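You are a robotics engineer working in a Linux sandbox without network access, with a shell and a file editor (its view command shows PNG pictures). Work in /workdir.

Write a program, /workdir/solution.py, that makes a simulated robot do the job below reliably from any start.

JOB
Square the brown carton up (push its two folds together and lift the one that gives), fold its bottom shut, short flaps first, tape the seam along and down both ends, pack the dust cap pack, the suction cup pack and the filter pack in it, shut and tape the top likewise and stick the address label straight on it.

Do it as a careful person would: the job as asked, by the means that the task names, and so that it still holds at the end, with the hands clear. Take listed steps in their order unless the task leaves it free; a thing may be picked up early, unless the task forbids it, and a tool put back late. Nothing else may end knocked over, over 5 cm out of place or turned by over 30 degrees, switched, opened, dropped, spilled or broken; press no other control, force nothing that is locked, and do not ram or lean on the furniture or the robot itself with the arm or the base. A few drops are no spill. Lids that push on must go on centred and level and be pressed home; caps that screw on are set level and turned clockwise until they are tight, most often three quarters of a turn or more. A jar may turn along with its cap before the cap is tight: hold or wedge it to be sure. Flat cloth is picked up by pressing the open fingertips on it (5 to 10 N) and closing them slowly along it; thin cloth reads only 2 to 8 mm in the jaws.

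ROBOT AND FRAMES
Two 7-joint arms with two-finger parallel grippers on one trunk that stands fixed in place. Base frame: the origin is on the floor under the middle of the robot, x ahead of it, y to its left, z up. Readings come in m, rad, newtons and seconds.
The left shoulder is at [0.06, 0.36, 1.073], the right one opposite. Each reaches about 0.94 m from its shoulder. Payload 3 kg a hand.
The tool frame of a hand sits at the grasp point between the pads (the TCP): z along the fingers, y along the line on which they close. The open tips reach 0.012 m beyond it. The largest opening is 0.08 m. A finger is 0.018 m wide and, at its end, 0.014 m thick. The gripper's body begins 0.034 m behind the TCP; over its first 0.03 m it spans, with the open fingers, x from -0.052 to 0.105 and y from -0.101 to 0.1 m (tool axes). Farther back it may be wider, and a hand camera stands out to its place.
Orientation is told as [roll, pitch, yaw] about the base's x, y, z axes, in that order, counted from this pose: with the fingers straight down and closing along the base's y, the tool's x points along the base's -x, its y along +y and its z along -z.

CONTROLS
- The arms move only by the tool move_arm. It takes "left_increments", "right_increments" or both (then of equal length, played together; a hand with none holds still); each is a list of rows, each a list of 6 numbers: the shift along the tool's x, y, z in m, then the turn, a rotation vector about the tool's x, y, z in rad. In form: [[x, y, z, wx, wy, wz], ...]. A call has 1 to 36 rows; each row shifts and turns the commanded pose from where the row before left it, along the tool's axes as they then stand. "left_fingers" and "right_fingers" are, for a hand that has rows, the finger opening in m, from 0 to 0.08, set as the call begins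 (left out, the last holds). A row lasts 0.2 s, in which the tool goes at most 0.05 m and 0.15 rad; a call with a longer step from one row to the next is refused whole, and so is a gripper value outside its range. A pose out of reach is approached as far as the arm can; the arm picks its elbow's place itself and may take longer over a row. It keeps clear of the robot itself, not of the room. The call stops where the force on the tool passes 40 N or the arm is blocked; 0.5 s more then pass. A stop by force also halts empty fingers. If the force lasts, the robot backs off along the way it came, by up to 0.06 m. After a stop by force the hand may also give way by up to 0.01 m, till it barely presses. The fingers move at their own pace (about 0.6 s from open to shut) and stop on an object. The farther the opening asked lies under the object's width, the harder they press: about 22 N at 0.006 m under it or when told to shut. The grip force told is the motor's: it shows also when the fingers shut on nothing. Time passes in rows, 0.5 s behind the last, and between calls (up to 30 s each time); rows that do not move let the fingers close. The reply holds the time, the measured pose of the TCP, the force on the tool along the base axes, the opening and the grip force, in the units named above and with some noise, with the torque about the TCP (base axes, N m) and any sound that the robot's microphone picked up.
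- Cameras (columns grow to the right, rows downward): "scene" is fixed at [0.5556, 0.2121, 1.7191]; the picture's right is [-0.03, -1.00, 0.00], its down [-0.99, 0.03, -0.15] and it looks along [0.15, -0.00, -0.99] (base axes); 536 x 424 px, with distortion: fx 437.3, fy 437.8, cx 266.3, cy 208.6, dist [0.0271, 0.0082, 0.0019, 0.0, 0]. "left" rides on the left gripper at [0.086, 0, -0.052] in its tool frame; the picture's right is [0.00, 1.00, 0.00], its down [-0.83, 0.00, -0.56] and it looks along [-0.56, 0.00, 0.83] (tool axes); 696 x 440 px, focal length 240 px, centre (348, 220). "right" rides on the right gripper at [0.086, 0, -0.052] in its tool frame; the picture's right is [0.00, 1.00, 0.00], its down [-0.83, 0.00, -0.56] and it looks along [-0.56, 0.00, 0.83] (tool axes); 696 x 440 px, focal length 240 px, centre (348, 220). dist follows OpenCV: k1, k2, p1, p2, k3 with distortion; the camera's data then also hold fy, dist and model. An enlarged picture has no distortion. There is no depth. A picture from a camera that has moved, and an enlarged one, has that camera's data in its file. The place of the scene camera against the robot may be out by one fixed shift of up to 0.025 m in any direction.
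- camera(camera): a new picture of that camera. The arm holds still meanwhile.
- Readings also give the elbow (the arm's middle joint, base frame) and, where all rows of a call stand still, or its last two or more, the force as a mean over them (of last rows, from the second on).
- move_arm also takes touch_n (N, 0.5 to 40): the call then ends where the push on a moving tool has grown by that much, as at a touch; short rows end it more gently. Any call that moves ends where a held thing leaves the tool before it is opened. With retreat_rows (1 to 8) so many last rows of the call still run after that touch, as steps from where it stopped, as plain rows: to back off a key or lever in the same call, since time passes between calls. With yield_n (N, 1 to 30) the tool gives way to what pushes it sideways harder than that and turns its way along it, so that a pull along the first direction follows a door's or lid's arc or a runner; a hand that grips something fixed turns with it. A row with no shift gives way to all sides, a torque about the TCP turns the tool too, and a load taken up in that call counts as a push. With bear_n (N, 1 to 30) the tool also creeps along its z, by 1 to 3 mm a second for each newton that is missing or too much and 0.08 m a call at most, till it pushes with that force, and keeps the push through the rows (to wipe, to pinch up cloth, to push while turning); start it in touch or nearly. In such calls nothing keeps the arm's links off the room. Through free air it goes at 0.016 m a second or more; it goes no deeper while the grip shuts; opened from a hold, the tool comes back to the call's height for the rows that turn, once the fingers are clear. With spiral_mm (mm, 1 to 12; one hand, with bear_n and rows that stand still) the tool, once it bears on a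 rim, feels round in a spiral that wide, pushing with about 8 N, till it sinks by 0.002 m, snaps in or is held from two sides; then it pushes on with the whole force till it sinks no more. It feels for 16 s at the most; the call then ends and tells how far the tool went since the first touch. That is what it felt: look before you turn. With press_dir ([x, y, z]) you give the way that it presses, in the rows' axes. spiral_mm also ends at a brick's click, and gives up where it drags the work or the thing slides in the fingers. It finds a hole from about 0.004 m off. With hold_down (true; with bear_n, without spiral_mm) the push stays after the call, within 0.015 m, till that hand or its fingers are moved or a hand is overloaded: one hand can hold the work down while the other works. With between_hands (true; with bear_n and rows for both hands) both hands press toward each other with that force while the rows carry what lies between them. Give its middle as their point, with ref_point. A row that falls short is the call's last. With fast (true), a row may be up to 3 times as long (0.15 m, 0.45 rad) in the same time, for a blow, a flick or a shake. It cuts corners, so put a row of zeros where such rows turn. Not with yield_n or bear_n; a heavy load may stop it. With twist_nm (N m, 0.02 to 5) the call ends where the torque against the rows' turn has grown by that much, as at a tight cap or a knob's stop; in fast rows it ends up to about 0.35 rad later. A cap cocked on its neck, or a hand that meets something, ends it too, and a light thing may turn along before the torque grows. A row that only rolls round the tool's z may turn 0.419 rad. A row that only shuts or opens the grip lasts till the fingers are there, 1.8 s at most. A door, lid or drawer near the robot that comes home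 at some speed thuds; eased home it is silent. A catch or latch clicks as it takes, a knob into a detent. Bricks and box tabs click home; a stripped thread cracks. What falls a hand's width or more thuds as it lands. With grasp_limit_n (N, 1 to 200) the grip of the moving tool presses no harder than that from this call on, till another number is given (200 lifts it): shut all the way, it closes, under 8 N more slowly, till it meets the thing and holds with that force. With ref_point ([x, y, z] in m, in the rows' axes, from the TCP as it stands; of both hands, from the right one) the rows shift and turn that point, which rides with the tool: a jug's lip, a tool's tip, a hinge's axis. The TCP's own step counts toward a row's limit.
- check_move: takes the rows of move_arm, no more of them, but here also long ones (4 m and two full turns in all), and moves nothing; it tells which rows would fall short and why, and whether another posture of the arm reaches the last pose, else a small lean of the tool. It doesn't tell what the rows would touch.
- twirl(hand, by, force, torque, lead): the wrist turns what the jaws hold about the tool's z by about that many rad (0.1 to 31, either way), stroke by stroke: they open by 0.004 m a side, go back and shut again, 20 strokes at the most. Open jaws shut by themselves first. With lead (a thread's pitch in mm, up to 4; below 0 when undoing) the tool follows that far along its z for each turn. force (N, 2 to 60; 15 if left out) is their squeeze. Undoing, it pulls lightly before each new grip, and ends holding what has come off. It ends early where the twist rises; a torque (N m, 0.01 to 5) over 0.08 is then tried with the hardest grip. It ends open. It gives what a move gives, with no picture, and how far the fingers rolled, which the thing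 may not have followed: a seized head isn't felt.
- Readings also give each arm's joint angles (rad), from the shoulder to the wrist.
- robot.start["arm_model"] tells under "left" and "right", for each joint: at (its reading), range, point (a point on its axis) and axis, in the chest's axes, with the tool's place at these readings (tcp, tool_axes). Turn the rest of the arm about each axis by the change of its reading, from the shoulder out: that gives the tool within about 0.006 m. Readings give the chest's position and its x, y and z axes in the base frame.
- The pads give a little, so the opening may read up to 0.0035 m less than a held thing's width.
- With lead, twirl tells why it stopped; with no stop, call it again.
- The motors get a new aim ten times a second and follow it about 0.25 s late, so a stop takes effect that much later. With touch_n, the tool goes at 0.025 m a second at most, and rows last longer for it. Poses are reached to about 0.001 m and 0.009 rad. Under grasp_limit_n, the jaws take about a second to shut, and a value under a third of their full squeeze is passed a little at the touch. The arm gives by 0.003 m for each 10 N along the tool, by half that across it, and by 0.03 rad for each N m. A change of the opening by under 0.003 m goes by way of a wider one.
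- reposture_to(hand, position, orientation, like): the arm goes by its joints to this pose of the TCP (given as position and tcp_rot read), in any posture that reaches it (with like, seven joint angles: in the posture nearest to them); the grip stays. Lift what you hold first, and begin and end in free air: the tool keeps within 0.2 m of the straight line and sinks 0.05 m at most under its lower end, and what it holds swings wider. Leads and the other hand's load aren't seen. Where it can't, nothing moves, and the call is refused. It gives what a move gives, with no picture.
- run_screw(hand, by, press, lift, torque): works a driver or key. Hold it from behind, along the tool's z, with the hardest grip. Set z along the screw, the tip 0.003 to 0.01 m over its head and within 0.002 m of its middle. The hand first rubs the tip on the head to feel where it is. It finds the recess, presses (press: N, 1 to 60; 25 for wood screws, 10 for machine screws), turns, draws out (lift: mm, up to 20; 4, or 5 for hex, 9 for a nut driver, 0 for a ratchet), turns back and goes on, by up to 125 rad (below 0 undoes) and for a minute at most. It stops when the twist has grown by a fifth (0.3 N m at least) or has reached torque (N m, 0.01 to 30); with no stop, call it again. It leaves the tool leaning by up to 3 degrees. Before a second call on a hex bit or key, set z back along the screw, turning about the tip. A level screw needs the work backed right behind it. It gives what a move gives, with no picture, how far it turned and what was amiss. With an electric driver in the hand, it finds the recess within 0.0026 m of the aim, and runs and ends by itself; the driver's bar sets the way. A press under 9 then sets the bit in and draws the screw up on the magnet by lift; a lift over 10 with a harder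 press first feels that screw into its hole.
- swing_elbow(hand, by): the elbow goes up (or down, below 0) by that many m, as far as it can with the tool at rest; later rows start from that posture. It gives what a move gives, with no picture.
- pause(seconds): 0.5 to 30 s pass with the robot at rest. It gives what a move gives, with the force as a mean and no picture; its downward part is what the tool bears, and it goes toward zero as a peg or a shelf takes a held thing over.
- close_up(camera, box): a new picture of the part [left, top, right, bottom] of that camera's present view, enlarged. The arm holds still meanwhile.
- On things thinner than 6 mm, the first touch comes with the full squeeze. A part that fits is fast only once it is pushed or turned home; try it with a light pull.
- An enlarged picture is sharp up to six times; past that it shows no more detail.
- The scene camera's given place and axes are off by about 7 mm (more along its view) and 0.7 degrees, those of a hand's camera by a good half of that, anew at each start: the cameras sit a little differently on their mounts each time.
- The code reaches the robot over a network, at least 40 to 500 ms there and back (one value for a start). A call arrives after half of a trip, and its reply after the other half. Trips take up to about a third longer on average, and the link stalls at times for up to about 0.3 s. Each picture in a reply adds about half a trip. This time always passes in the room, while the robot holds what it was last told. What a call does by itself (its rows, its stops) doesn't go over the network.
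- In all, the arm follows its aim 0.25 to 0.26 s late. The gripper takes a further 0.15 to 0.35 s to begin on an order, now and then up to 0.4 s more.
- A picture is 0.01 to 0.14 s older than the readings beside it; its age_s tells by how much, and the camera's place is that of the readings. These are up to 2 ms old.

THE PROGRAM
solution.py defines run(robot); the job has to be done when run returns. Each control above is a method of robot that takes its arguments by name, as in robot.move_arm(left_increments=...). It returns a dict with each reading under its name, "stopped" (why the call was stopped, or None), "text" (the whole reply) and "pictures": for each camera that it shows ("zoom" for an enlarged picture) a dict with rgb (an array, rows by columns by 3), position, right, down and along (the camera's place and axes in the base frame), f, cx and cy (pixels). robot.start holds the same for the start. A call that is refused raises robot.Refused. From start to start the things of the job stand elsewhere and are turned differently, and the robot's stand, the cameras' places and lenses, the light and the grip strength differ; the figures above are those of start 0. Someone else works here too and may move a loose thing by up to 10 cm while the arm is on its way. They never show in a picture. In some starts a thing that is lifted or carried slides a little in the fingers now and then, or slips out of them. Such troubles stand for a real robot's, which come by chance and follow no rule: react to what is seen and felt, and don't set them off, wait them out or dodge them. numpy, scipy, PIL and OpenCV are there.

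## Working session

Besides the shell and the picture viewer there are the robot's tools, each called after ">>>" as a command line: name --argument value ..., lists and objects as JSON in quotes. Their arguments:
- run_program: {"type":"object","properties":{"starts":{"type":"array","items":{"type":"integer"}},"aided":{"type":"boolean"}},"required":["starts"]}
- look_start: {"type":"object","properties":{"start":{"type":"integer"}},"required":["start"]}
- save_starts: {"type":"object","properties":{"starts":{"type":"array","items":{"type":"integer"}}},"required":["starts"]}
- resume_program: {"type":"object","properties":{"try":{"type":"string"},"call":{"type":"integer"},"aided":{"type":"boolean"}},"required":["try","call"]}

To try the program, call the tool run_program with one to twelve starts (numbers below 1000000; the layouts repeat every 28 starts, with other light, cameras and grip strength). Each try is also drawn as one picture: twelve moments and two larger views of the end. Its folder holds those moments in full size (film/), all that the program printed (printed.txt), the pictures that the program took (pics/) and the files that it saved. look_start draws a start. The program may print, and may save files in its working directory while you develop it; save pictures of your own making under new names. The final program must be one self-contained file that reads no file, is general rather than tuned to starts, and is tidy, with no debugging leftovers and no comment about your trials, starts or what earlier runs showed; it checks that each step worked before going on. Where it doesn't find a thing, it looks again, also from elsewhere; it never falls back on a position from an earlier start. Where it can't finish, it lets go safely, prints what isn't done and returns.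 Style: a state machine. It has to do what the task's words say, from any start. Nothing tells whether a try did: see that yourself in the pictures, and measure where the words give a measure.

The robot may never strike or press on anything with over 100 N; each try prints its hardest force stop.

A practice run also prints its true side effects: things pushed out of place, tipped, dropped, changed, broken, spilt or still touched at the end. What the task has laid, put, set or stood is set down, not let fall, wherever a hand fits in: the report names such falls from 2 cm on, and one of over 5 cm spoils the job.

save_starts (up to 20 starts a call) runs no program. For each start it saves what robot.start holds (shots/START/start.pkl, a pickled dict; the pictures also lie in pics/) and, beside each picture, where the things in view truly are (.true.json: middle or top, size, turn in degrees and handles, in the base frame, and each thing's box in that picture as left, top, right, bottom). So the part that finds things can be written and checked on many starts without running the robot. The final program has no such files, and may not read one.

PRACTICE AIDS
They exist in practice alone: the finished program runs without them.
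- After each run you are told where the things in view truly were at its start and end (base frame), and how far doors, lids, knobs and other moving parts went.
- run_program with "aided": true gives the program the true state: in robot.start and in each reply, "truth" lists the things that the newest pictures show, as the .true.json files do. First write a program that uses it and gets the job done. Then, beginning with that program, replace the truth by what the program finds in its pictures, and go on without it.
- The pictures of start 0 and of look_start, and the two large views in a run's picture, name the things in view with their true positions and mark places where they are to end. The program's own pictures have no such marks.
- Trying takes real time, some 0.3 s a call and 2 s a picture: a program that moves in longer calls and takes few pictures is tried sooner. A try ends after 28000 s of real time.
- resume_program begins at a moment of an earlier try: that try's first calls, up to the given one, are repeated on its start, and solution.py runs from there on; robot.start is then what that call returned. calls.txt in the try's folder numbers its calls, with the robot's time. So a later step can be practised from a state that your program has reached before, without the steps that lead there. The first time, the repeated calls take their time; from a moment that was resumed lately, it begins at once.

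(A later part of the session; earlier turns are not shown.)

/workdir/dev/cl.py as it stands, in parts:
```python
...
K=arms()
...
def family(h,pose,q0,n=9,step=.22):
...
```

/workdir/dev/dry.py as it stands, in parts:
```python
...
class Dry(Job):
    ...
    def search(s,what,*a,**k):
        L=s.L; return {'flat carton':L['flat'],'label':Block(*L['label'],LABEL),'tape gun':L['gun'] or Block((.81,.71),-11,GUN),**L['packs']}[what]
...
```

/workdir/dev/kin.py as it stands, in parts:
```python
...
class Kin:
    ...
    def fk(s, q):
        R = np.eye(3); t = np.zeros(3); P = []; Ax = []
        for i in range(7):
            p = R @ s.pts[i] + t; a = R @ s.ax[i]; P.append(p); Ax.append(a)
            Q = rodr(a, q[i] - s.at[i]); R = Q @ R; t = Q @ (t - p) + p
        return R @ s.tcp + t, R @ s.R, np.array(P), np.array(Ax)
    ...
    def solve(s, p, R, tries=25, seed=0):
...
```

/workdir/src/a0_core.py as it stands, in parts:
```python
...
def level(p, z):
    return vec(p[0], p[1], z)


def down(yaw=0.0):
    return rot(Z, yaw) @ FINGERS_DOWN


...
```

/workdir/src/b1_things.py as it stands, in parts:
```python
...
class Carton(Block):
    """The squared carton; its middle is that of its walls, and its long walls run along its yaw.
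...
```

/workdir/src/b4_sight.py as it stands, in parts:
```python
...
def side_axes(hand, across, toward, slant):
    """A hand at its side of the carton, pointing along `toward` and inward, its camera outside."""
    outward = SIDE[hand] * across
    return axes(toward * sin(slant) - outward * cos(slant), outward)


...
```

```bash
cd /workdir; cat > /tmp/st2.py <<'E'
import re,glob,numpy as np
for f in sorted(glob.glob('runs/083*/log.txt')):
    cur=None;out=[]
    for l in open(f):
        if l.startswith('==') and ' tape ' in l: cur=[f[14:16]+l.split()[1]];out.append(cur)
        m=re.search(r'^#(\d+) (\S*lay_tape\S*) (?:bear_=(\S+) )?L\((\S+) (\S+) (\S+)\) F\((\S+) (\S+) (\S+)\) g(\S+) T(\S+)',l)
        if not m: continue
        a,c,z,fx,fy,fz,g,T=map(float,m.groups()[3:]); b=m.group(3)
        if b and a>80 and (len(cur)>1 or a>100): cur.append('%s%.0f:(%d,%d|%.1f,%.1f)'%('' if 'round' in l else '*',float(b),a,z-52,fx,fz))
    for c in out[:5]: print(*c)
E
python3 /tmp/st2.py | cut -c1-330
```

```text
29#149 *8:(103,9|-1.0,9.7) 8:(106,9|-0.5,7.5) 7:(109,9|-0.9,7.4) 7:(120,4|2.7,3.8) 6:(120,3|5.8,7.9) 6:(121,2|3.5,6.0) 6:(126,-7|4.1,1.7) 6:(119,-13|7.8,0.2) *6:(118,-46|7.9,0.5) *4:(117,-46|2.2,0.5) *4:(117,-47|3.1,0.6)
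29#220 *8:(104,11|-1.1,8.3) 8:(107,11|-0.8,8.2) 7:(110,10|-0.7,8.2) 7:(118,9|1.9,6.7) 7:(123,5|5.4,5.7) 6:(124,4|6.1,7.1) 6:(124,4|3.1,6.3) 6:(130,-6|3.5,1.4) 6:(124,-12|6.6,0.0) *6:(123,-47|7.6,0.7) *4:(122,-44|2.2,0.3) *4:(123,-47|2.0,1.0)
29#294 *8:(105,10|-0.4,6.5) 8:(109,10|-0.3,8.6) 7:(119,6|3.1,3.8) 6:(105,-8|7.7,1.1) *6:(96,-47|9.7,1.0) *4:(92,-40|2.8,1.1)
29#373 *8:(106,11|-0.7,7.0) 8:(110,11|-0.8,8.6) 7:(113,11|-0.7,8.5) 7:(122,7|2.2,3.2) 6:(127,1|7.0,4.1) 6:(128,-6|6.6,0.3) 6:(124,-10|7.3,0.5) *6:(124,-45|6.7,0.6) *4:(123,-44|2.9,0.2) *4:(122,-43|2.4,0.6)
29#443 *8:(102,10|-0.7,7.6) 8:(105,10|-0.9,7.2) 7:(110,9|-0.7,7.4) 7:(119,5|2.2,3.6) 6:(120,4|6.4,7.0) 6:(121,3|3.9,7.1) 6:(126,-4|4.2,2.8) 6:(124,-12|6.9,0.5) *6:(122,-47|9.4,2.3) *4:(121,-46|2.4,0.2) *4:(121,-48|1.8,0.8) *4:(124,-47|1.4,0.5)
30#197 *8:(101,10|-0.8,7.4) 8:(106,10|0.1,6.8) 7:(108,10|-0.4,8.0) 7:(118,7|2.2,6.1) 6:(119,4|5.5,5.9) 6:(122,2|5.7,6.1) 6:(125,-5|4.4,2.0) 6:(120,-12|7.0,0.1) *6:(119,-47|8.0,1.3) *4:(118,-44|1.7,0.4) *4:(118,-47|2.6,0.7)
30#281 8:(102,7|-0.6,9.1) 7:(106,7|-0.9,7.4) 7:(111,7|0.2,7.2) 7:(119,1|4.0,3.0) 6:(90,-7|8.1,-0.1) 6:(87,-11|8.4,0.4) *6:(88,-47|6.9,-0.1) *4:(85,-47|2.4,0.3)
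30#363 8:(104,10|-0.1,8.0) 7:(107,10|-0.8,8.8) 7:(116,6|2.7,4.6) 6:(117,4|6.7,7.0) 6:(118,3|4.1,6.4) 6:(124,-5|4.1,2.7) 6:(122,-11|6.5,-0.2) *6:(117,-46|8.9,1.5) *4:(117,-46|2.2,0.2) *4:(117,-48|2.6,0.8)
30#435 8:(101,10|-0.6,8.1) 7:(103,10|-0.8,8.6) 7:(114,7|3.2,5.8) 6:(115,4|6.2,7.5) 6:(117,3|4.7,7.1) 6:(122,-5|4.2,2.3) 6:(116,-12|6.6,0.4) *6:(115,-47|7.3,0.7) *4:(115,-43|2.2,0.0) *4:(115,-47|2.8,1.2)
30#519 *8:(102,8|-0.7,8.2) 8:(105,8|-0.4,8.5) 7:(109,8|-0.1,7.3) 7:(117,4|2.3,2.6) 6:(98,-12|7.3,0.1) *6:(89,-46|8.9,1.3) *4:(87,-45|1.9,0.6)
32#140 *8:(102,7|0.6,6.4) 8:(105,7|-0.5,7.9) 7:(113,6|1.7,6.8) 7:(115,2|4.9,6.8) 6:(116,2|4.8,7.5) 6:(122,-5|4.7,3.1) 6:(118,-13|6.9,0.5) *6:(115,-47|8.1,1.7) *4:(115,-45|1.1,0.3) *4:(115,-46|2.3,0.5)
32#211 *8:(101,9|-0.4,8.5) 8:(103,9|-0.6,8.4) 7:(107,9|-0.9,8.0) 7:(116,6|2.9,5.5) 6:(117,4|6.5,7.0) 6:(118,3|4.3,7.3) 6:(124,-3|3.8,3.8) 6:(124,-9|4.4,0.6) 6:(116,-13|7.8,0.6) *6:(116,-47|6.2,0.4) *4:(114,-46|2.3,0.4) *4:(116,-48|1.9,0.6)
32#284 8:(103,9|-0.4,8.3) 7:(106,9|-1.0,8.2) 7:(117,4|2.8,4.4) 6:(116,-3|5.9,0.3) 6:(100,-4|8.6,0.5) 6:(100,-8|7.0,0.4) 6:(100,-11|6.8,0.6) *6:(100,-47|7.7,1.0) *4:(98,-46|2.8,0.4)
32#367 *8:(102,11|0.0,9.9) 8:(106,11|-0.7,8.2) 7:(110,11|0.5,7.2) 7:(119,6|3.3,3.9) 6:(120,5|7.4,7.6) 6:(121,4|3.4,5.9) 6:(126,-2|4.2,3.7) 6:(127,-9|5.1,0.5) 6:(120,-13|8.3,1.0) *6:(120,-47|8.8,0.3) *4:(117,-45|2.2,0.3) *4:(118,-47|2.6,0.5)
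32#440 8:(102,12|-0.5,8.0) 7:(106,12|-1.0,8.0) 7:(113,11|0.9,7.5) 7:(118,6|4.5,6.7) 6:(120,5|6.0,7.3) 6:(121,5|3.6,6.9) 6:(126,-5|4.2,1.7) 6:(119,-11|7.5,0.5) *6:(118,-48|6.5,0.5) *4:(115,-44|1.7,0.3) *4:(116,-47|2.4,0.8)
37#163 *8:(102,7|0.0,8.4) 8:(105,7|-0.4,7.1) 7:(115,3|2.4,4.5) 6:(117,-3|5.9,2.4) 6:(100,-9|7.3,0.4) 6:(100,-14|7.0,0.6) *6:(100,-47|7.1,0.1) *4:(93,-44|2.5,1.0)
37#232 8:(105,12|-0.4,7.8) 7:(108,12|-0.6,8.3) 7:(113,12|1.1,7.8) 7:(120,6|4.8,5.5) 6:(122,6|7.2,7.2) 6:(122,5|3.9,6.0) 6:(128,-2|4.7,3.3) 6:(127,-9|6.0,1.1) 6:(122,-13|6.2,0.5) *6:(122,-47|6.8,0.3) *4:(118,-46|2.9,0.4) *4:(119,-48|2.7,-0.3)
37#307 8:(103,9|-0.6,7.6) 7:(106,9|-0.5,8.5) 7:(115,4|2.5,2.5) 6:(89,-10|6.1,0.3)
5/#184 *8:(102,10|-0.7,7.4) 8:(106,10|-0.3,7.7) 7:(110,9|-0.7,7.8) 7:(119,6|2.5,4.9) 6:(121,3|5.9,6.6) 6:(122,3|4.9,6.5) 6:(127,-7|3.7,1.0) 6:(118,-12|7.8,0.4) *6:(118,-46|6.4,0.1) *4:(117,-45|1.1,0.3) *4:(117,-47|2.0,0.2)
8/#182 7:(103,11|-0.8,8.0) 7:(112,8|2.2,5.7) 6:(115,5|5.3,7.4) 6:(116,5|4.5,6.6) 6:(118,3|3.3,6.4) 6:(123,-5|3.6,1.8) 6:(114,-12|7.2,0.5) *6:(114,-48|7.1,0.3) *4:(113,-43|2.2,-0.2) *4:(114,-48|2.7,1.2)
8/#253 7:(104,12|-0.7,7.8) 7:(111,11|2.6,6.8) 6:(115,7|5.3,6.5) 6:(117,6|5.5,6.4) 6:(118,5|3.5,6.2) 6:(124,-5|3.6,1.8) 6:(119,-11|6.8,0.6) *6:(117,-47|6.5,0.3) *4:(115,-45|2.2,0.5) *4:(115,-47|2.5,0.4)
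8/#355 8:(102,10|-0.6,7.5) 7:(106,10|0.3,7.6) 7:(115,4|2.8,3.1) 6:(115,5|7.3,7.6) 6:(117,4|3.1,6.6) 6:(122,-2|4.9,4.1) 6:(123,-10|5.1,0.3) *6:(113,-46|8.8,0.5) *4:(112,-46|1.7,0.4) *4:(112,-47|2.6,0.1)
8/#426 7:(105,11|-0.5,8.1) 7:(115,6|2.6,3.8) 6:(115,5|6.0,6.5) 6:(116,4|3.9,6.9) 6:(121,0|4.8,5.1) 6:(123,-8|3.7,0.7) 6:(113,-13|8.2,0.5) *6:(114,-46|7.6,0.9) *4:(113,-45|2.3,0.3) *4:(114,-47|2.4,0.7)
8/#498 8:(101,10|-0.3,8.6) 7:(105,10|-0.5,7.5) 7:(114,6|2.6,4.1) 6:(115,5|6.5,7.7) 6:(116,4|3.7,6.7) 6:(119,3|3.5,6.3) 6:(123,-6|2.5,0.8) 6:(113,-12|7.6,0.1) *6:(113,-46|7.6,1.0) *4:(111,-47|1.7,0.5) *4:(112,-48|2.2,1.0)
```

```bash
cd /workdir; ls -d runs/0[5-8]*_start0; for d in runs/0[6-8]*_start0; do echo $d $(ls $d | grep -v pkl | tr '\n' ' '); done; grep -l "lay_tape" runs/*/log.txt runs/*/printed.txt 2>/dev/null | grep -v 083
```

```text
runs/065_start0
runs/071_start0
runs/072_start0
runs/073_start0
runs/074_start0
runs/075_start0
runs/076_start0
runs/077_start0
runs/079_start0
runs/080_start0
runs/083_start0
runs/065_start0 calls.txt film film.png pics printed.txt solution.py
runs/071_start0 calls.txt film film.png pics printed.txt solution.py zz.png
runs/072_start0 calls.txt film film.png pics printed.txt solution.py zz.png
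runs/073_start0 a046.png a070.png a095.png calls.txt film film.png pics printed.txt solution.py
runs/074_start0 calls.txt film film.png pics printed.txt solution.py zz.png
runs/075_start0 calls.txt film film.png pics printed.txt solution.py zz.png
runs/076_start0 calls.txt film film.png pics printed.txt solution.py zz.png
runs/077_start0 calls.txt film film.png log.txt pics printed.txt solution.py
runs/079_start0 calls.txt film film.png log.txt pics printed.txt solution.py
runs/080_start0 calls.txt film film.png log.txt pics printed.txt solution.py
runs/083_start0 calls.txt film film.png log.txt pics printed.txt solution.py
runs/080_start0/log.txt
runs/080_start3/log.txt
runs/080_start5/log.txt
runs/080_start6/log.txt
```

```bash
cd /workdir; grep "lay_tape" runs/080_start0/log.txt | sed -e 's/tape>lay_tape>//; s/lay_tape>round_edge>/RE /; s/{.*}//' | cut -c1-120 | head -64; grep -n "lean\|def roll" dev/src_080/c1_tools.py | head -30
```

```text
#165 tape>lay_tape L(-149 -1 -1) F(0.1 -0.3 0.0) g22.0 T0.09 R(40 -9 64) F(1.1 -1.4 12.2) g50.2
#166 tape>lay_tape L(-128 1 -1) F(-0.0 -0.6 -0.7) g22.0 T0.12 R(40 -8 64) F(0.2 -1.3 12.2) g50.2
#167 roll bear_=4.91 L(-126 1 -3) F(-4.1 0.3 0.4) g22.0 T0.60 R(40 -8 64) F(0.7 -1.2 12.5) g50.2
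#168 roll bear_=4.91 L(-124 0 45) F(-4.6 0.6 1.0) g22.5 T0.55 R(40 -8 64) F(1.1 -1.6 12.1) g50.1 heard: rip, rip
#169 RE roll bear_=5 L(-121 -1 55) F(-4.0 0.3 1.5) g22.4 T0.40 R(40 -8 64) F(0.7 -1.1 12.2) g50.1
#170 RE roll bear_=5 L(-115 0 61) F(-4.9 0.2 3.9) g22.4 T0.39 R(40 -8 64) F(1.4 -0.8 12.2) g50.1 heard: rip
#171 RE roll bear_=5 L(-107 0 61) F(-6.5 1.0 6.5) g23.4 T0.74 R(40 -8 64) F(1.7 -0.9 12.1) g50.1
#172 roll bear_=8 L(-87 3 45) F(-10.2 11.0 6.0) g26.2 T0.70 R(41 -13 64) F(1.4 -0.2 13.7) g49.8 heard: rip 
#173 tape>lay_tape L(-84 1 31) F(0.1 -0.6 -0.8) g21.9 T-0.08 R(39 -6 83) F(0.4 -0.3 -0.3) g50.4 
#174 tape>lay_tape L(-84 1 30) F(-0.8 0.5 0.8) g21.9 T-0.06 R(40 -72 83) F(-0.1 0.1 -0.1) g50.4
#175 tape>lay_tape L(-84 1 30) F(0.5 0.3 0.9) g21.9 T-0.07 R(40 -72 65) F(-0.6 -0.1 5.8) g50.7
#176 tape>lay_tape bear_=14 L(-84 1 30) F(-0.2 -0.1 -0.1) g21.9 T-0.08 R(40 -72 65) F(-0.4 0.3 13.2) g50.4
#177 roll bear_=7 L(-45 -2 -28) F(-7.8 0.9 5.3) g27.2 T0.79 R(41 -73 65) F(2.5 -1.0 13.8) g50.2 heard: rip, snap 
#178 roll bear_=7 L(31 2 -43) F(-15.2 3.5 7.0) g38.1 T1.49 R(42 -74 65) F(6.2 -1.0 14.4) g49.3 
#179 roll bear_=7 L(109 3 -48) F(-11.9 3.2 9.2) g38.1 T1.35 R(42 -72 64) F(3.8 1.0 15.0) g51.1 
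#180 RE roll bear_=5 L(118 1 -46) F(-12.7 3.4 11.5) g37.7 T1.69 R(42 -73 63) F(7.2 1.0 13.5) g51.9 
#181 RE roll bear_=5 L(124 -2 -52) F(-6.5 1.5 21.0) g41.1 T1.44 R(42 -73 62) F(5.2 -0.4 13.9) g51.3 
#182 RE roll bear_=5 L(110 -3 -52) F(1.1 5.6 43.0) g53.1 T1.23 R(40 -76 63) F(-1.5 -4.5 14.2) g50.5 
#183 roll bear_=4.91 L(94 0 -5) F(2.3 0.6 3.9) g30.3 T0.28 R(42 -74 63) F(-0.2 -2.1 14.0) g50.2 
#184 roll bear_=4.91 L(90 -1 -4) F(1.3 -0.2 3.6) g29.1 T0.35 R(41 -74 63) F(-1.0 -1.5 14.0) g50.4
#185 roll bear_=4 L(93 1 -6) F(-1.8 1.5 4.5) g27.7 T0.25 R(42 -74 63) F(1.1 -1.8 13.8) g50.6 
#186 roll bear_=4 L(79 -1 -8) F(-1.3 0.8 1.0) g22.0 T-0.28 R(42 -74 63) F(1.5 -1.5 14.1) g50.6
#187 roll bear_=4 L(69 -1 -5) F(0.1 0.1 0.4) g22.0 T-0.28 R(42 -74 63) F(1.3 -1.2 13.9) g50.5
#188 roll bear_=4 L(58 1 -5) F(-0.1 0.4 0.0) g22.0 T-0.21 R(42 -74 63) F(1.1 -0.9 14.2) g50.5
#189 roll bear_=4 L(47 0 -6) F(-0.4 -0.3 0.3) g22.0 T-0.25 R(42 -74 63) F(0.7 -1.2 14.0) g50.5
#190 tape>lay_tape L(71 1 -5) F(-0.2 -0.2 0.1) g22.0 T-0.19 R(42 -74 63) F(1.3 -0.4 13.0) g50.5
#191 tape>lay_tape L(49 220 130) F(0.4 0.1 0.3) g22.0 T-0.07 R(42 -74 63) F(1.0 -1.7 13.8) g50.7
#192 tape>lay_tape L(50 220 130) F(0.8 0.7 -1.0) g22.0 T-0.10 R(40 -72 73) F(-0.1 -0.2 0.1) g50.5
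#193 tape>lay_tape L(50 220 130) F(0.3 -1.2 1.0) g22.0 T-0.09 R(-44 -118 193) F(-0.7 -0.2 0.1) g50.5
63:        def gun(along, up, lean, across=0.0):
64:            return hold.placed(carton.at(along, across, top + up), ROLLER, rot(carton.across, lean) @ axes(-carton.across, Z))
70:        def roll(along, up, lean, normal, newtons, rows=0, **options):
72:            self.go('left', gun(along, up, lean), step=0.004, turn=0.03, hold=rows, bear_n=newtons,
75:        def round_edge(first, leans):
76:            for normal, lean in zip((first + 15, first + 45, first + 75), leans):
78:                roll(along + 0.0085 * cos(normal), up - 0.0085 * sin(normal), lean, normal, 5, 2)
91:        for along, lean in ((-0.03, 8), (0.04, 17), (near + 0.235, 37)):
92:            roll(along, where()[1], lean, 0, 7)
97:        for lean in (48, 42, 37, 32, 27):
98:            roll(where()[0], -0.055, lean, 90, 4, 3)
101:        self.go('left', gun(where()[0] + 0.025, -0.055, lean), step=0.005)
```

```bash
cd /workdir; p(){ awk -v a=$2 -v b=$3 '{n=substr($1,2)+0} /^#/ && n>=a && n<=b' runs/083_start$1/log.txt | sed -e 's/{.*}//' | cut -c1-260; }; p 37 328 339; echo; p 30 114 120; echo; p 5 225 241; echo; p 0 126 147; head -c 1500 runs/083_start37/calls.txt
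```

```text
#328 lay_tape>round_edge>roll bear_=5.95 L(89 2 42) F(6.1 0.1 0.3) g27.2 T-1.12 R(47 -77 64) F(-2.6 -0.5 13.6) g51.4 heard: rip, rip, snap, rip, snap
#329 tape>lay_tape>roll bear_=5.75 L(80 0 5) F(8.7 1.5 0.7) g28.6 T-1.27 R(47 -77 64) F(-4.1 -0.7 12.9) g51.0 heard: rip
#330 recover>let_go pause L(80 0 5) F(8.7 0.3 0.7) g28.6 T-1.29 R(47 -77 64) F(-3.0 0.0 13.6) g50.9
#331 recover>let_go L(80 -1 160) F(-0.1 0.3 -0.4) g27.0 T-0.25 R(47 -77 64) F(-1.1 0.4 12.5) g50.8 heard: rip
#332 recover>let_go>put_gun_down L(76 16 176) F(-0.5 -0.3 0.4) g26.4 T-0.28 R(47 -77 64) F(-0.3 -0.9 14.4) g50.4 REACH (row 2: joint 7 at its end (1 is at the shoulder); short by 0.004 m and 0.035 rad) heard: snap
#333 recover>let_go>put_gun_down camera L(76 16 176) F(-0.5 -0.3 0.4) g26.4 T-0.28 R(47 -77 64) F(-0.3 -0.9 14.4) g50.4
#334 recover>let_go>put_gun_down L(76 17 176) F(-0.2 -0.4 0.1) g26.4 T-0.26 R(47 -77 64) F(-0.5 -0.0 15.0) g50.4 REACH (row 1: joint 7 at its end (1 is at the shoulder); short by 0.016 m and 0.105 rad)
#335 recover>let_go>put_gun_down touch=6 L(77 18 134) F(0.8 -0.1 0.4) g26.4 T-0.26 R(48 -77 64) F(-0.6 -0.3 14.6) g50.8
#336 let_go>put_gun_down>grip L(77 19 135) F(0.1 0.1 3.3) g43.9 T-0.29 R(48 -77 64) F(-0.5 -0.4 14.6) g50.8
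#337 recover>let_go>put_gun_down L(77 25 142) F(0.1 -1.2 -0.3) g43.9 T-0.29 R(48 -77 64) F(-0.0 -1.2 15.3) g50.8 REACH (row 1: joint 7 at its end (1 is at the shoulder); short by 0.006 m and 0.052 rad)
#338 recover>let_go L(251 23 194) F(0.5 -0.9 -3.6) g43.9 R(39 -92 93) F(-0.7 0.1 0.4) g63.0
#339 let_go>withdraw>travel L(250 23 196) F(0.4 0.5 -4.3) g43.9 R(18 -105 198) F(0.3 -0.7 -0.2) g63.0 REACH (row 4: joint 7 at its end (1 is at the shoulder); short by 0.015 m and 0.105 rad)

#114 fold_short>fold_short_flaps L(124 0 33) F(0.0 1.0 6.2) g80.2 R(-123 -3 27) F(2.2 0.0 3.6) g80.0 
#115 fold_short>fold_short_flaps pause L(123 0 31) F(-1.6 0.0 4.7) g80.2 R(-123 -3 27) F(1.7 0.1 3.4) g80.0 
#116 fold_short>fold_short_flaps L(130 1 76) F(-0.6 0.1 0.1) g80.2 R(-132 0 76) F(0.4 -0.6 -0.5) g80.0 
#117 fold_short>fold_short_flaps L(132 -1 165) F(-0.7 -0.3 1.3) g80.2 R(-131 1 166) F(-0.3 -0.1 0.1) g80.0
#118 fold_short>cover_short_flaps>take_seam_posture R(-130 1 175) F(0.7 0.3 -1.0) g2.9 REACH (row 1: the arm would meet the other arm; short by 0.031 m and 0.0 rad)
#119 recover>let_go L(135 0 211) F(-0.0 -0.2 0.3) g80.2
#120 recover>let_go R(-135 0 221) F(-0.3 -0.5 -0.3) g14.8

#225 find_carton>track>look_at camera
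#226 track>look_at>travel L(0 120 211) F(0.3 0.2 0.3) g79.8 R(-45 -117 210) F(0.3 0.6 0.0) g79.6
#227 find_carton>track>look_at camera
#228 find_carton>track>look_at camera
#229 track>look_at>travel L(1 120 210) F(0.7 0.3 -1.3) g79.8 R(-45 -118 210) F(0.1 -0.3 0.0) g79.6
#230 find_carton>track>look_at camera
#231 find_carton>track>look_at camera
#232 shut_again>take_seam_posture R(34 -117 206) F(0.4 -0.1 -0.7) g1.1 REACH (row 9: the arm is stretched; short by 0.013 m and 0.122 rad)
#233 let_go>withdraw>travel L(103 421 237) F(-0.1 -0.4 -0.2) g79.8 R(-501 -331 236) F(-0.0 1.0 0.6) g1.1
#234 track>look_at>travel L(0 120 210) F(0.1 -0.6 0.2) g79.8 R(-44 -116 208) F(0.1 -0.9 0.2) g79.8
#235 find_carton>track>look_at camera
#236 find_carton>track>look_at camera
#237 track>look_at>travel L(0 120 211) F(-0.6 0.4 0.0) g79.8 R(-45 -117 211) F(0.2 -0.5 0.2) g79.8
#238 find_carton>track>look_at camera
#239 find_carton>track>look_at camera
#240 shut_again>take_seam_posture R(41 -118 207) F(0.4 -0.0 -0.1) g2.8 REACH (row 9: the arm is stretched; short by 0.005 m and 0.035 rad)

#126 upend_carton>tip>carry L(-8 110 99) F(-0.9 1.1 -0.4) g40.1 R(6 -153 98) F(0.5 -0.2 -0.4) g39.9
#127 track>look_at>travel L(1 120 284) F(-0.4 0.2 0.0) g80.1 R(1 -121 284) F(-0.3 0.2 0.0) g80.0
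#128 find_carton>track>look_at camera
#129 find_carton>track>look_at camera
#130 fold_short>bring>carry L(-31 112 1) F(-0.1 -0.8 -0.1) g40.1 R(-29 -111 1) F(-0.1 -0.6 0.4) g40.0
#131 fold_short>bring>carry L(-30 97 1) F(1.0 0.9 -0.2) g40.1 R(-31 -96 1) F(0.8 -0.5 -0.1) g40.0
#132 fold_short>bring>carry bear_=7 L(-29 94 1) F(0.0 6.0 -0.5) g40.1 R(-29 -93 1) F(0.1 -6.0 0.6) g40.0
#133 fold_short>bring>carry bear_=7 L(-73 63 9) F(-5.0 6.4 -1.1) g40.1 R(26 -95 9) F(4.9 -6.7 -0.7) g40.0 
#134 fold_short>bring>carry bear_=7 L(-71 65 4) F(-3.5 5.9 0.1) g40.1 R(26 -96 4) F(3.4 -6.3 0.5) g40.0 
#135 fold_short>bring>carry bear_=7 L(-71 64 2) F(-3.7 5.6 -0.2) g40.1 R(26 -96 2) F(3.2 -5.9 1.3) g40.0 
#136 fold_short>bring>carry bear_=7 L(-71 64 1) F(-3.5 6.5 3.9) g40.1 R(26 -96 1) F(3.5 -6.6 4.0) g39.8 
#137 fold_short>bring>carry L(-76 72 0) F(0.6 0.2 0.7) g40.1 R(29 -102 -2) F(0.6 -0.5 -0.7) g40.1
#138 fold_short>bring>carry L(-91 97 91) F(0.6 0.8 -0.6) g40.1 R(45 -128 87) F(0.5 0.8 -0.2) g40.1
#139 track>look_at>travel L(-27 132 200) F(0.4 -0.3 0.2) g79.8 R(-33 -130 210) F(0.1 -0.3 -0.3) g80.0 REACH (row 4: joint 6, 7 at its end (1 is at the shoulder); short by 0.007 m and 0.07 rad)
#140 find_carton>track>look_at camera
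#141 find_carton>track>look_at camera
#142 fold_short>fold_short_flaps L(-22 123 190) F(-1.1 0.8 0.0) g79.8 R(-54 -113 190) F(0.1 0.0 0.0) g80.0 REACH (row 2: joint 6, 7 at its end (1 is at the shoulder); short by 0.025 m and 0.087 rad)
#143 let_go>withdraw>travel L(-23 122 195) F(-0.7 0.3 -0.3) g79.8 R(-79 -132 199) F(-0.1 -0.7 0.4) g80.0 REACH (row 2: joint 6, 7 at its end (1 is at the shoulder); short by 0.018 m and 0.07 rad)
#144 track>look_at>travel L(-23 121 196) F(-0.2 -0.3 0.3) g79.8 R(-74 -131 211) F(0.7 0.3 0.2) g80.0 REACH (row 2: joint 6, 7 at its end (1 is at the shoulder); short by 0.013 m and 0.105 rad)
#145 find_carton>track>look_at camera
#146 find_carton>track>look_at camera
#147 fold_short>fold_short_flaps L(-17 115 189) F(0.0 0.4 -1.3) g79.8 R(-90 -110 192) F(-0.3 1.3 -0.7) g80.0 REACH (row 2: joint 6, 7 at its end (1 is at the shoulder); short by 0.031 m and 0.105 rad)
1 2.1 s move_arm
2 2.3 s camera
3 2.4 s camera
4 3.7 s move_arm
5 3.7 s camera
6 5.5 s move_arm
7 5.5 s camera
8 7.3 s move_arm
9 7.4 s camera
10 7.6 s camera
11 19.6 s move_arm
12 19.7 s camera
13 19.9 s camera
14 25.3 s move_arm
15 28.6 s move_arm
16 28.7 s camera
17 31.9 s move_arm
18 34.2 s move_arm
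19 36.0 s move_arm
20 43.0 s move_arm
21 44.2 s move_arm
22 47.1 s move_arm
23 47.1 s camera
24 49.3 s move_arm
25 49.4 s camera
26 51.8 s move_arm
27 53.0 s move_arm
28 53.1 s camera
29 56.2 s move_arm
30 58.5 s move_arm
31 60.2 s move_arm
32 65.6 s move_arm
33 66.8 s move_arm
34 69.7 s move_arm
35 69.8 s camera
36 71.9 s move_arm
37 73.1 s move_arm
38 73.2 s camera
39 76.3 s move_arm
40 80.7 s move_arm
41 80.8 s camera
42 82.6 s move_arm
43 85.0 s move_arm
44 87.2 s move_arm
45 88.8 s move_arm
46 92.6 s move_arm
47 95.3 s move_arm
48 97.1 s move_arm
49 98.3 s move_arm
50 100.4 s move_arm
51 108.2 s move_arm
52 109.8 s move_arm
53 109.8 s camera
54 111.5 s move_arm
55 114.1 s move_arm
56 116.3 s move_arm
57 117.8 s move_arm
58 120.8 s move_arm
59 123.8 s move_arm
60 125.6 s move_arm
61 126.8 s move_arm
62 127.9 s move_arm
63 132.5 s move_arm
64 132.6 s camera
65 138.6 s move_arm
66 141.4 s move_arm
67 142.1 s move_arm
68 145.0 s move_arm
69 145.8 s move_arm
70 148.1 s move_arm
71 149.3 s move_arm
72 150.5 s move_arm
73 151.6 s move_arm
74 152.8 s move_arm
75 154.0 s move_arm
76 155.2 s move_arm
77 156.3 s move_arm
78 157.5 s move_arm
79 158.7 s move_arm
80 160.1 s move_arm
81
```

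```bash
cd /workdir; cat dev/cl.py dev/kin.py dev/dry.py
```

```text
import sys; sys.path.insert(0,'/workdir/dev')
from kin import Kin, arms
from dv import *
K=arms()
def wrist(h,q):
    p,R,P,A=K[h].fk(q); a,b=A[4],A[5]; W=P[5]+b*((P[4]-P[5])@b); E=P[3]+A[3]*((W-P[3])@A[3]); f=a*np.sign(a@(W-E))
    return p,R,E,W,f,b
SG=None
def spheres(h,q,opening=.04):
    p,R,E,W,f,b=wrist(h,q); s=SG*b; w7=p-0.2104*R[:,2]; out=[]
    def cap(a,b,r,name): out.extend([(*(a+(b-a)*t),r,name) for t in np.linspace(0,1,8)])
    cap(SHOULDER[h],E,.07,0); cap(E,W-.22*f,.058,1); cap(W-.2*f+.03*s,W-.1*f+.075*s,.04,2); cap(W-.1*f+.075*s,W+.078*s,.04,2); cap(W+.075*s,W-.01*s,.052,3); cap(W,w7,.048,4); cap(w7-.035*R[:,2],p-.14*R[:,2],.047,5)
    out+=[(*x,.001,6) for x in hand_points((p,R),opening)[:len(BODY)]]
    return np.array(out)
q=[0.913,1.007,-0.513,1.138,1.447,1.044,-1.749]; SG=np.sign(wrist('right',q)[5][2])
NAMES='upper fore link5 disc link6 link7 hand gunhandle gunroll gunfront'.split()
def gun_spheres(pose,hold=GUN_HOLD):
    L=[((u,0,0),.014,7) for u in np.linspace(0,.105,6)]+[((-.0715+.04*cos(a),.028+.04*sin(a),z),.013,8) for a in range(0,360,30) for z in(-.012,.018)]+[((x,y,z),.008,9) for x,y in((-.178,-.036),(-.137,-.036),(-.08,-.022),(-.02,-.008)) for z in(-.018,.026)]
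    return np.array([(*(pose[0]+pose[1]@hold.point(vec(*x))),r,n) for x,r,n in L])
def clearance(A,B):
    d=np.linalg.norm(A[:,None,:3]-B[None,:,:3],axis=2)-A[:,None,3]-B[None,:,3]; i,j=np.unravel_index(d.argmin(),d.shape); return round(d.min()*1000),NAMES[int(A[i,4])],NAMES[int(B[j,4])]
def family(h,pose,q0,n=9,step=.22):
    "postures along the self-motion"
    k=K[h]; q,e=k.ik(*pose,q0); out=[q] if e<1e-3 else []
    for sg in(1,-1):
        c=q.copy(); prev=None
        for i in range(n):
            p,R,P,A=k.fk(c); J=np.vstack([np.cross(A,p-P).T,A.T]); v=np.linalg.svd(J)[2][-1]; v*=np.sign(v@prev) if prev is not None else sg*np.sign(v[2]); prev=v
            c2,e=k.ik(*pose,np.clip(c+step*v,k.lo,k.hi))
            if e>1e-3 or np.linalg.norm(c2-c)<.05: break
            c=c2; out=out+[c] if sg>0 else [c]+out
    return out
import numpy as np, pickle
from lib import *
def rodr(a, t):
    c, s = math.cos(t), math.sin(t); x, y, z = a; C = 1 - c
    return np.array([[c+x*x*C, x*y*C-z*s, x*z*C+y*s],[y*x*C+z*s, c+y*y*C, y*z*C-x*s],[z*x*C-y*s, z*y*C+x*s, c+z*z*C]])
class Kin:
    def __init__(s, start, h):
        m = start['arm_model'][h]; s.at = np.array(m['at']); s.lo, s.hi = np.array(m['range']).T
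        o = np.array(start['chest position']); s.pts = np.array(m['point']) + o
        s.ax = np.array([unit(a) for a in m['axis']]); s.tcp = np.array(m['tcp']) + o
        U, _, V = np.linalg.svd(np.array(m['tool_axes']).T); s.R = U @ V
    def fk(s, q):
        R = np.eye(3); t = np.zeros(3); P = []; Ax = []
        for i in range(7):
            p = R @ s.pts[i] + t; a = R @ s.ax[i]; P.append(p); Ax.append(a)
            Q = rodr(a, q[i] - s.at[i]); R = Q @ R; t = Q @ (t - p) + p
        return R @ s.tcp + t, R @ s.R, np.array(P), np.array(Ax)
    def ik(s, p, R, q, n=80, center=0.0):
        q = np.array(q, float)
        for it in range(n):
            p0, R1, P, Ax = s.fk(q)
            e = np.r_[p - p0, 0.3 * cv2.Rodrigues(R @ R1.T)[0].ravel()]
            if np.linalg.norm(e) < 3e-4 and (not center or it > n // 2): break
            J = np.vstack([np.cross(Ax, p0 - P).T, 0.3 * Ax.T])
            free = np.ones(7)
            for _ in range(2):
                Jf = J * free; Ji = Jf.T @ np.linalg.inv(Jf @ Jf.T + 1e-4 * np.eye(6)); dq = Ji @ e
                if center and it < n // 2:
                    g = -center * ((2 * q - s.lo - s.hi) / (s.hi - s.lo)) ** 5; dq += (np.eye(7) - Ji @ Jf) @ (g * free)
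                hit = ((q + dq < s.lo) & (q <= s.lo + 1e-6)) | ((q + dq > s.hi) & (q >= s.hi - 1e-6))
                if not hit.any(): break
                free[hit] = 0
            dq *= min(1, 0.3 / max(1e-9, abs(dq).max()))
            q = np.clip(q + dq, s.lo, s.hi)
        return q, np.linalg.norm(e)
    def margin(s, q): return min((q - s.lo).min(), (s.hi - q).min())
    def solve(s, p, R, tries=25, seed=0):
        rng = np.random.default_rng(seed); out = []
        for k in range(tries):
            q0 = s.at.copy() if k == 0 else np.clip(s.at + rng.normal(size=7) * [.6, .5, .7, .5, 1.2, .7, 1.5], s.lo, s.hi)
            q, e = s.ik(np.array(p, float), R, q0, center=0.5)
            if e < 1e-3:
                P = s.fk(q)[2]
                if P[3, 2] > 0.9: out.append((s.margin(q), q, P[3], P[4]))
        return sorted(out, key=lambda o: -o[0])
def arms():
    st = pickle.load(open('/workdir/shots/0/start.pkl', 'rb'))
    return {h: Kin(st, h) for h in ('left', 'right')}
if __name__ == '__main__':
    K = arms()
    for h in K: print(K[h].fk(K[h].at)[:2])
    st = pickle.load(open('/workdir/shots/2/start.pkl', 'rb'))
    for h in K: print(K[h].fk(np.array(st[h + '_joint angles']))[:2], st[h + '_position'])
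    for p, R in [([0.65,0.33,1.05],frame([1,0,-0.1],x=[0,0,1])), ([0.72,0.33,1.05],rot(Y,-35)@R0), ([0.72,0.66,0.88],down(0)), ([0.75,0.55,0.87],down(60))]:
        print(K['left'].solve(p, R)[:1])
from dv import *
import dv
from lays import layout
import warnings; warnings.simplefilter('ignore')
class DryRobot:
    class Refused(Exception): pass
    def __init__(s):
        s.near={}
        s.P={'left':[vec(.45,.45,1.05),down(0)],'right':[vec(.5,-.2,1.05),down(0)]}; s.g={'left':.08,'right':.08}; s.log=[]; s.tag=''; s.start=s.reply(); s.n=0
    def reply(s):
        r=dict(stopped=None,text='',time_s=0)
        for h,(p,R) in s.P.items():
            r.update({h+'_position':list(p),h+'_tcp_rot':list(Rotation.from_matrix(R@FINGERS_DOWN).as_euler('xyz')),h+'_wrist_force':[0,3.,4.],h+'_finger_gap':s.g[h],h+'_wrist_torque':[0,0,0],h+'_grip_force':22})
        return r
    def reposture_to(s,hand,position,orientation,like):
        s.P[hand]=[vec(*position),Rotation.from_euler('xyz',orientation).as_matrix()@FINGERS_DOWN]; return s.reply()
    def move_arm(s,**k):
        s.n+=1; tr={h:[] for h in HANDS}
        for h in HANDS:
            s.g[h]=k.get(h+'_fingers',s.g[h])
            if s.g[h]==0: s.g[h]=0.021 if s.tag in('tape','fetch_gun','return_gun') else 0.05
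            for row in k.get(h+'_increments',[]):
                assert np.linalg.norm(row[:3])<=.05 and np.linalg.norm(row[3:])<=.15,(s.tag,row)
                p,R=s.P[h]; s.P[h]=[p+R@row[:3],R@Rotation.from_rotvec(row[3:]).as_matrix()]; s.log.append((s.tag,h,*s.P[h],s.g[h])); tr[h].append(s.P[h])
        if s.near is not None:
            n=max(map(len,tr.values()))
            for i in range(n):
                a,b=[hand_points(tr[h][i] if tr[h] else s.P[h],s.g[h]) for h in HANDS]; d=np.linalg.norm(a[:,None]-b,axis=2).min()
                if d<s.near.get(s.tag,(9,))[0]: s.near[s.tag]=(round(d,3),s.n)
        return s.reply()
    def pause(s,**k): return s.reply()
class Dry(Job):
    def drag(s,w):
        d=min(b.gap_to(f) for f in w for b in s.obstacles()[:-1])
        if d<.005: print('drag clear',round(d,3))
        super().drag(w)
    def view(s,*a): return View(np.zeros((4,4,3),np.uint8),Z,np.eye(3),1,np.zeros(2))
    def calibrate(s,h): pass
    def find_table(s,v): s.table=Table(s.L['edge'],s.L['right'],1.)
    def search(s,what,*a,**k):
        L=s.L; return {'flat carton':L['flat'],'label':Block(*L['label'],LABEL),'tape gun':L['gun'] or Block((.81,.71),-11,GUN),**L['packs']}[what]
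    def track(s,what,guess,look,*a): look(guess); return guess
    def find_pack(s,n,h): return s.packs[n]
    def gun_hold(s): return GUN_HOLD
    def force(s,h):
        if s.robot.tag=='tape' and h=='left':
            C=s.carton; o=(s.point('left',GUN_HOLD.point(ROLLER))-C.middle)@C.axes; d=vec(o[0]-np.clip(o[0],-.114,.114),0,max(0,o[2]-.046)); n=np.linalg.norm(d)
            return C.axes@d/max(n,1e-6)*6 if n<.024 else 0*Z
        return super().force(h)
    def packs_in_carton(s,n): super().packs_in_carton(n); return True
    def label_straight(s,*a): return True
dv.tape_shows=lambda *a: True
dv.hold_in=lambda *a: (Hold(),1)
dv.handle_in=lambda *a: GUN_HOLD
dv.label_in=lambda v,g,s: (g,1)
def dry(k,check=True):
    r=DryRobot(); j=Dry(r); j.L=layout(k); state='survey'; out={}
    try:
        while state:
            assert r.n<1200
            r.tag=state; n0=len(r.log); st=state; state=getattr(j,state)()
            if not check: continue
            obs=j.obstacles()[:-2]
            for tag,h,p,R,g in r.log[n0:]:
                o=out.setdefault((tag,h),[9,9]); o[0]=min(o[0],reach_left(h,(p,R)))
                if 'pack' not in tag and 'label' not in tag and 'align' not in tag: o[1]=min([o[1]]+[b.distance(hand_points((p,R),g)) for b in obs])
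    except Trouble as e: print('TROUBLE',state,e)
    print(k,'calls',r.n,*['%s/%s reach %.3f'%(t,h[0],v[0]) for (t,h),v in out.items() if -1<v[0]<0.0],*['%s/%s clear %.3f'%(t,h[0],v[1]) for (t,h),v in out.items() if v[1]<0.015],sep='; ')
    print({k:v for k,v in r.near.items() if v[0]<.04}); return r,j
if __name__=='__main__':
    for k in map(int,sys.argv[1:]): t=time.time(); dry(k)
```

```bash
cd /tmp; cat > /tmp/p1.py <<'E'
import sys; sys.path.insert(0,'/workdir/dev')
from cl import *
for h in HANDS: print(h,K[h].lo,K[h].hi)
C=Carton(vec(.625,.19,0),32,UPENDED)
for h in HANDS:
    pose=(level(C.hull.at(0, SIDE[h] * 0.12), TABLE + C.size[2] + 0.16), side_axes(h, C.across, -Z, 90))
    print(h,'look'); 
    for q in family(h,pose,K[h].solve(*pose)[0][1],14,.35): print('  ',q.round(2),K[h].fk(q)[2][3].round(2))
    pose=(vec(*REST[h]), down(-20 * SIDE[h])); print(h,'rest')
    for q in family(h,pose,K[h].solve(*pose)[0][1],6,.5): print('  ',q.round(2),K[h].fk(q)[2][3].round(2))
E
python3 /tmp/p1.py; grep -h "qR" /workdir/runs/083_start{29,30,5,8}/log.txt | grep reposture | sed -e 's/{.*}//' | awk '{print $2,$(NF-7),$(NF-6),$(NF-5),$(NF-4),$(NF-3),$(NF-2),$(NF-1),$NF}' | cut -c1-150 | head -20
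```

```text
left [-2.862 -1.728 -2.862  0.105 -2.862 -0.576 -3.648] [2.862 1.728 2.862 3.037 2.862 3.124 2.077]
right [-2.862 -1.728 -2.862  0.105 -2.862 -0.576 -3.648] [2.862 1.728 2.862 3.037 2.862 3.124 2.077]
left look
   [ 2.01 -1.36 -1.05  1.95 -1.15  1.95 -0.05] [0.25 0.6  1.18]
   [ 1.89 -1.15 -1.13  1.97 -1.    1.77 -0.14] [0.22 0.6  1.23]
   [ 1.78 -0.94 -1.18  2.   -0.85  1.61 -0.24] [0.18 0.58 1.28]
   [ 1.66 -0.73 -1.19  2.02 -0.68  1.47 -0.36] [0.15 0.54 1.33]
   [ 1.52 -0.54 -1.16  2.04 -0.5   1.37 -0.48] [0.13 0.5  1.36]
   [ 1.34 -0.39 -1.06  2.05 -0.35  1.3  -0.61] [0.11 0.46 1.38]
   [ 1.11 -0.28 -0.89  2.06 -0.23  1.27 -0.7 ] [0.1  0.42 1.39]
   [ 0.87 -0.22 -0.67  2.06 -0.14  1.26 -0.76] [0.09 0.4  1.4 ]
   [ 0.61 -0.19 -0.45  2.06 -0.09  1.25 -0.81] [0.09 0.38 1.4 ]
   [ 0.36 -0.17 -0.21  2.07 -0.04  1.25 -0.85] [0.09 0.37 1.4 ]
   [ 0.11 -0.17  0.02  2.07  0.    1.25 -0.88] [0.09 0.35 1.4 ]
   [-0.14 -0.18  0.26  2.07  0.05  1.25 -0.92] [0.09 0.34 1.4 ]
   [-0.4  -0.19  0.49  2.06  0.1   1.25 -0.95] [0.08 0.33 1.4 ]
   [-0.65 -0.23  0.72  2.06  0.16  1.26 -1.  ] [0.08 0.31 1.39]
   [-0.89 -0.3   0.92  2.06  0.25  1.27 -1.07] [0.08 0.28 1.39]
   [-1.1  -0.41  1.08  2.05  0.38  1.31 -1.17] [0.08 0.25 1.38]
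   [-1.28 -0.58  1.17  2.04  0.54  1.38 -1.3 ] [0.09 0.2  1.36]
   [-1.41 -0.78  1.19  2.02  0.71  1.5  -1.42] [0.1  0.15 1.32]
   [-1.53 -0.98  1.17  1.99  0.88  1.64 -1.54] [0.13 0.11 1.27]
   [-1.64 -1.19  1.12  1.97  1.03  1.81 -1.64] [0.15 0.09 1.22]
   [-1.76 -1.39  1.03  1.95  1.18  1.99 -1.71] [0.19 0.07 1.17]
   [-1.89 -1.58  0.92  1.94  1.32  2.17 -1.77] [0.22 0.08 1.12]
   [-2.02 -1.73  0.81  1.93  1.44  2.34 -1.8 ] [0.25 0.1  1.08]
left rest
   [ 1.58 -1.69 -0.97  2.04 -1.39  2.16  0.15] [0.13 0.68 1.08]
   [ 1.41 -1.41 -1.11  2.06 -1.2   1.89  0.08] [0.08 0.67 1.16]
   [ 1.27 -1.11 -1.21  2.09 -0.99  1.63 -0.03] [0.05 0.64 1.24]
   [ 1.13 -0.8  -1.24  2.12 -0.76  1.4  -0.18] [0.04 0.58 1.31]
   [ 0.95 -0.53 -1.2   2.15 -0.52  1.25 -0.36] [0.05 0.51 1.36]
   [ 0.71 -0.33 -1.03  2.16 -0.3   1.17 -0.52] [0.06 0.45 1.39]
   [ 0.39 -0.22 -0.76  2.17 -0.17  1.14 -0.63] [0.07 0.42 1.39]
   [ 0.04 -0.17 -0.43  2.17 -0.08  1.13 -0.7 ] [0.08 0.39 1.4 ]
   [-0.32 -0.16 -0.09  2.17 -0.02  1.12 -0.75] [0.09 0.38 1.4 ]
   [-0.68 -0.16  0.25  2.17  0.04  1.13 -0.79] [0.09 0.36 1.4 ]
   [-1.03 -0.19  0.59  2.17  0.12  1.13 -0.85] [0.1  0.34 1.4 ]
right look
cover_short_flaps>take_seam_posture>reposture qR[ 0.3 0.8 0.3 1.1 0.6 1. -1.5]
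track>look>reposture qR[ 0.4 1. 0.4 1.2 0.6 0.7 -1.5]
shut_again>take_seam_posture>reposture qR[ 0.3 0.9 0.4 0.9 0.5 1.1 -1.4]
track>look>reposture qR[ 0.4 1. 0.4 1.1 0.6 0.8 -1.5]
shut_again>take_seam_posture>reposture qR[ 0.3 0.9 0.4 0.9 0.5 1.2 -1.4]
track>look>reposture qR[ 0.4 1. 0.4 1.1 0.6 0.8 -1.5]
shut_again>take_seam_posture>reposture qR[ 0.3 0.8 0.3 1.1 0.6 1. -1.5]
track>look>reposture qR[ 0.4 1. 0.4 1.2 0.6 0.7 -1.5]
shut_again>take_seam_posture>reposture qR[ 0.3 0.9 0.4 1. 0.5 1.1 -1.5]
track>look>reposture qR[ 0.4 1. 0.4 1.2 0.6 0.8 -1.5]
shut_again>take_seam_posture>reposture qR[ 0.3 0.9 0.4 1. 0.6 1.1 -1.5]
track>look>reposture qR[ 0.4 1. 0.4 1.2 0.6 0.8 -1.6]
shut_again>take_seam_posture>reposture qR[ 0.3 0.8 0.4 1.1 0.6 1. -1.4]
track>look>reposture qR[ 0.4 1. 0.4 1.2 0.6 0.7 -1.5]
shut_again>take_seam_posture>reposture qR[ 0.3 0.9 0.4 1. 0.6 1.1 -1.5]
track>look>reposture qR[ 0.4 1. 0.4 1.1 0.6 0.8 -1.5]
shut_again>take_seam_posture>reposture qR[ 0.3 0.9 0.4 1. 0.6 1.1 -1.5]
track>look>reposture qR[ 0.4 1. 0.4 1.2 0.6 0.8 -1.6]
shut_again>take_seam_posture>reposture qR[ 0.3 0.8 0.3 1.1 0.7 1. -1.5]
cover_short_flaps>take_seam_posture>reposture qR[ 0.3 0.8 0.4 1. 0.6 1.1 -1.5]Traceback (most recent call last):
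  File "/tmp/p1.py", line 8, in <module>
    for q in family(h,pose,K[h].solve(*pose)[0][1],14,.35): print('  ',q.round(2),K[h].fk(q)[2][3].round(2))
                           ~~~~~~~~~~~~~~~~~^^^
IndexError: list index out of range
```

```bash
cd /workdir; grep -h -i "out of reach" runs/0[0-7]*/printed.txt | cut -c1-330 | sort | uniq -c | sort -rn | head -8; grep -h "REACH" runs/08*/log.txt | sed -e 's/{.*}//' | awk '{w=$2; sub(/.*REACH/,""); gsub(/short by.*/,""); gsub(/row [0-9]+/,""); print w,$0}' | sort | uniq -c | sort -rn | head -30
```

```text
      1 [4] t=8.0  | L p=[0.7681 0.5974 1.0298] F=[-0.3, 0.2, -0.4] T=[-0.02, -0.04, 0.0] gap=0.0802  left hand out of reach, approached as far as the arm can: row 1 (row 1: the arm is stretched; short by 0.017 m and 0.122 rad)
      1 [2] t=6.8  | L p=[0.7682 0.5987 1.0306] F=[-0.2, 0.2, 0.0] T=[-0.01, -0.03, 0.02] gap=0.0802  left hand out of reach, approached as far as the arm can: row 15 (row 15: the arm is stretched; short by 0.003 m and 0.122 rad)
      1 [26] t=38.9  | R p=[0.7142 0.2098 0.8801] F=[0.6, 0.5, 0.8] T=[-0.05, -0.02, 0.01] gap=0.0395  right hand out of reach, approached as far as the arm can: row 1 (row 1: the arm is stretched; short by 0.004 m and 0.0 rad) stops so far: 2, the hardest at 40 N
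      1 [24] t=37.5  | R p=[0.7147 0.2085 0.8783] F=[-0.4, -0.5, 0.0] T=[0.03, 0.04, 0.0] gap=0.0395  right hand out of reach, approached as far as the arm can: row 1 (row 1: the arm is stretched; short by 0.004 m and 0.0 rad) stops so far: 2, the hardest at 40 N
      1 [23] t=36.6  | R p=[0.7158 0.2074 0.8789] F=[0.5, 0.5, -0.9] T=[-0.03, -0.02, 0.0] gap=0.0395  right hand out of reach, approached as far as the arm can: row 1 (row 1: the arm is stretched; short by 0.004 m and 0.0 rad) stops so far: 2, the hardest at 40 N
      1 [22] t=71.8 ABORT  | L p=[0.7997 0.3908 0.8851] F=[-0.7, 0.5, 4.7] T=[-0.02, 1.07, -0.08] gap=0.0235 | R p=[0.6985 0.1053 0.9111] F=[-0.5, 0.0, -1.1] T=[-0.01, -0.02, -0.02] gap=0.08  left hand out of reach, approached as far as the arm can: row 6 (row 6: joint 7 at its end (1 is at the shoulder); short by 0.005 m and 0.0 rad)
      1 [22] t=35.8  | R p=[0.7162 0.2065 0.8779] F=[0.6, 0.3, 0.3] T=[0.04, 0.02, 0.0] gap=0.0395  right hand out of reach, approached as far as the arm can: row 1 (row 1: the arm is stretched; short by 0.003 m and 0.0 rad) stops so far: 2, the hardest at 40 N
      1 [21] t=34.7  | R p=[0.7176 0.2051 0.8775] F=[-0.6, 0.4, 0.9] T=[-0.03, -0.01, -0.01] gap=0.0395  right hand out of reach, approached as far as the arm can: row 2 (row 2: the arm is stretched; short by 0.006 m and 0.0 rad) stops so far: 2, the hardest at 40 N
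     29 track>look_at>travel  (: joint 7 at its end (1 is at the shoulder); 
     15 search>overview>travel  (: joint 7 at its end (1 is at the shoulder); 
      9 fold_short>cover_short_flaps>take_seam_posture  (: the arm would meet the other arm; 
      6 track>look_at>travel  (: joint 5, 7 at its end (1 is at the shoulder); 
      6 let_go>withdraw>travel  (: joint 7 at its end (1 is at the shoulder); 
      5 track>look_at>travel  (: joint 6, 7 at its end (1 is at the shoulder); 
      5 shut_again>take_seam_posture  (: the arm is stretched; 
      5 let_go>withdraw>travel  (: joint 6, 7 at its end (1 is at the shoulder); 
      5 let_go>withdraw>travel  (: joint 5, 7 at its end (1 is at the shoulder); 
      5 fold_short>fold_short_flaps  (: joint 6, 7 at its end (1 is at the shoulder); 
      5 fold_short>bring>carry  (: joint 5, 7 at its end (1 is at the shoulder); 
      3 recover>let_go>put_gun_down  (: joint 7 at its end (1 is at the shoulder); 
      2 shut_again>bring>carry  (: joint 7 at its end (1 is at the shoulder); 
      1 track>look_at>travel  (: the arm would meet the other arm; 
      1 tape>lay_tape>roll  (: the arm would meet the robot's body; 
      1 shut>cover_short_flaps  (: the arm would meet the robot's body; 
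      1 recover>let_go  (: the arm would meet the other arm; 
      1 pack>hover>travel  (: joint 1 at its end (1 is at the shoulder); 
```

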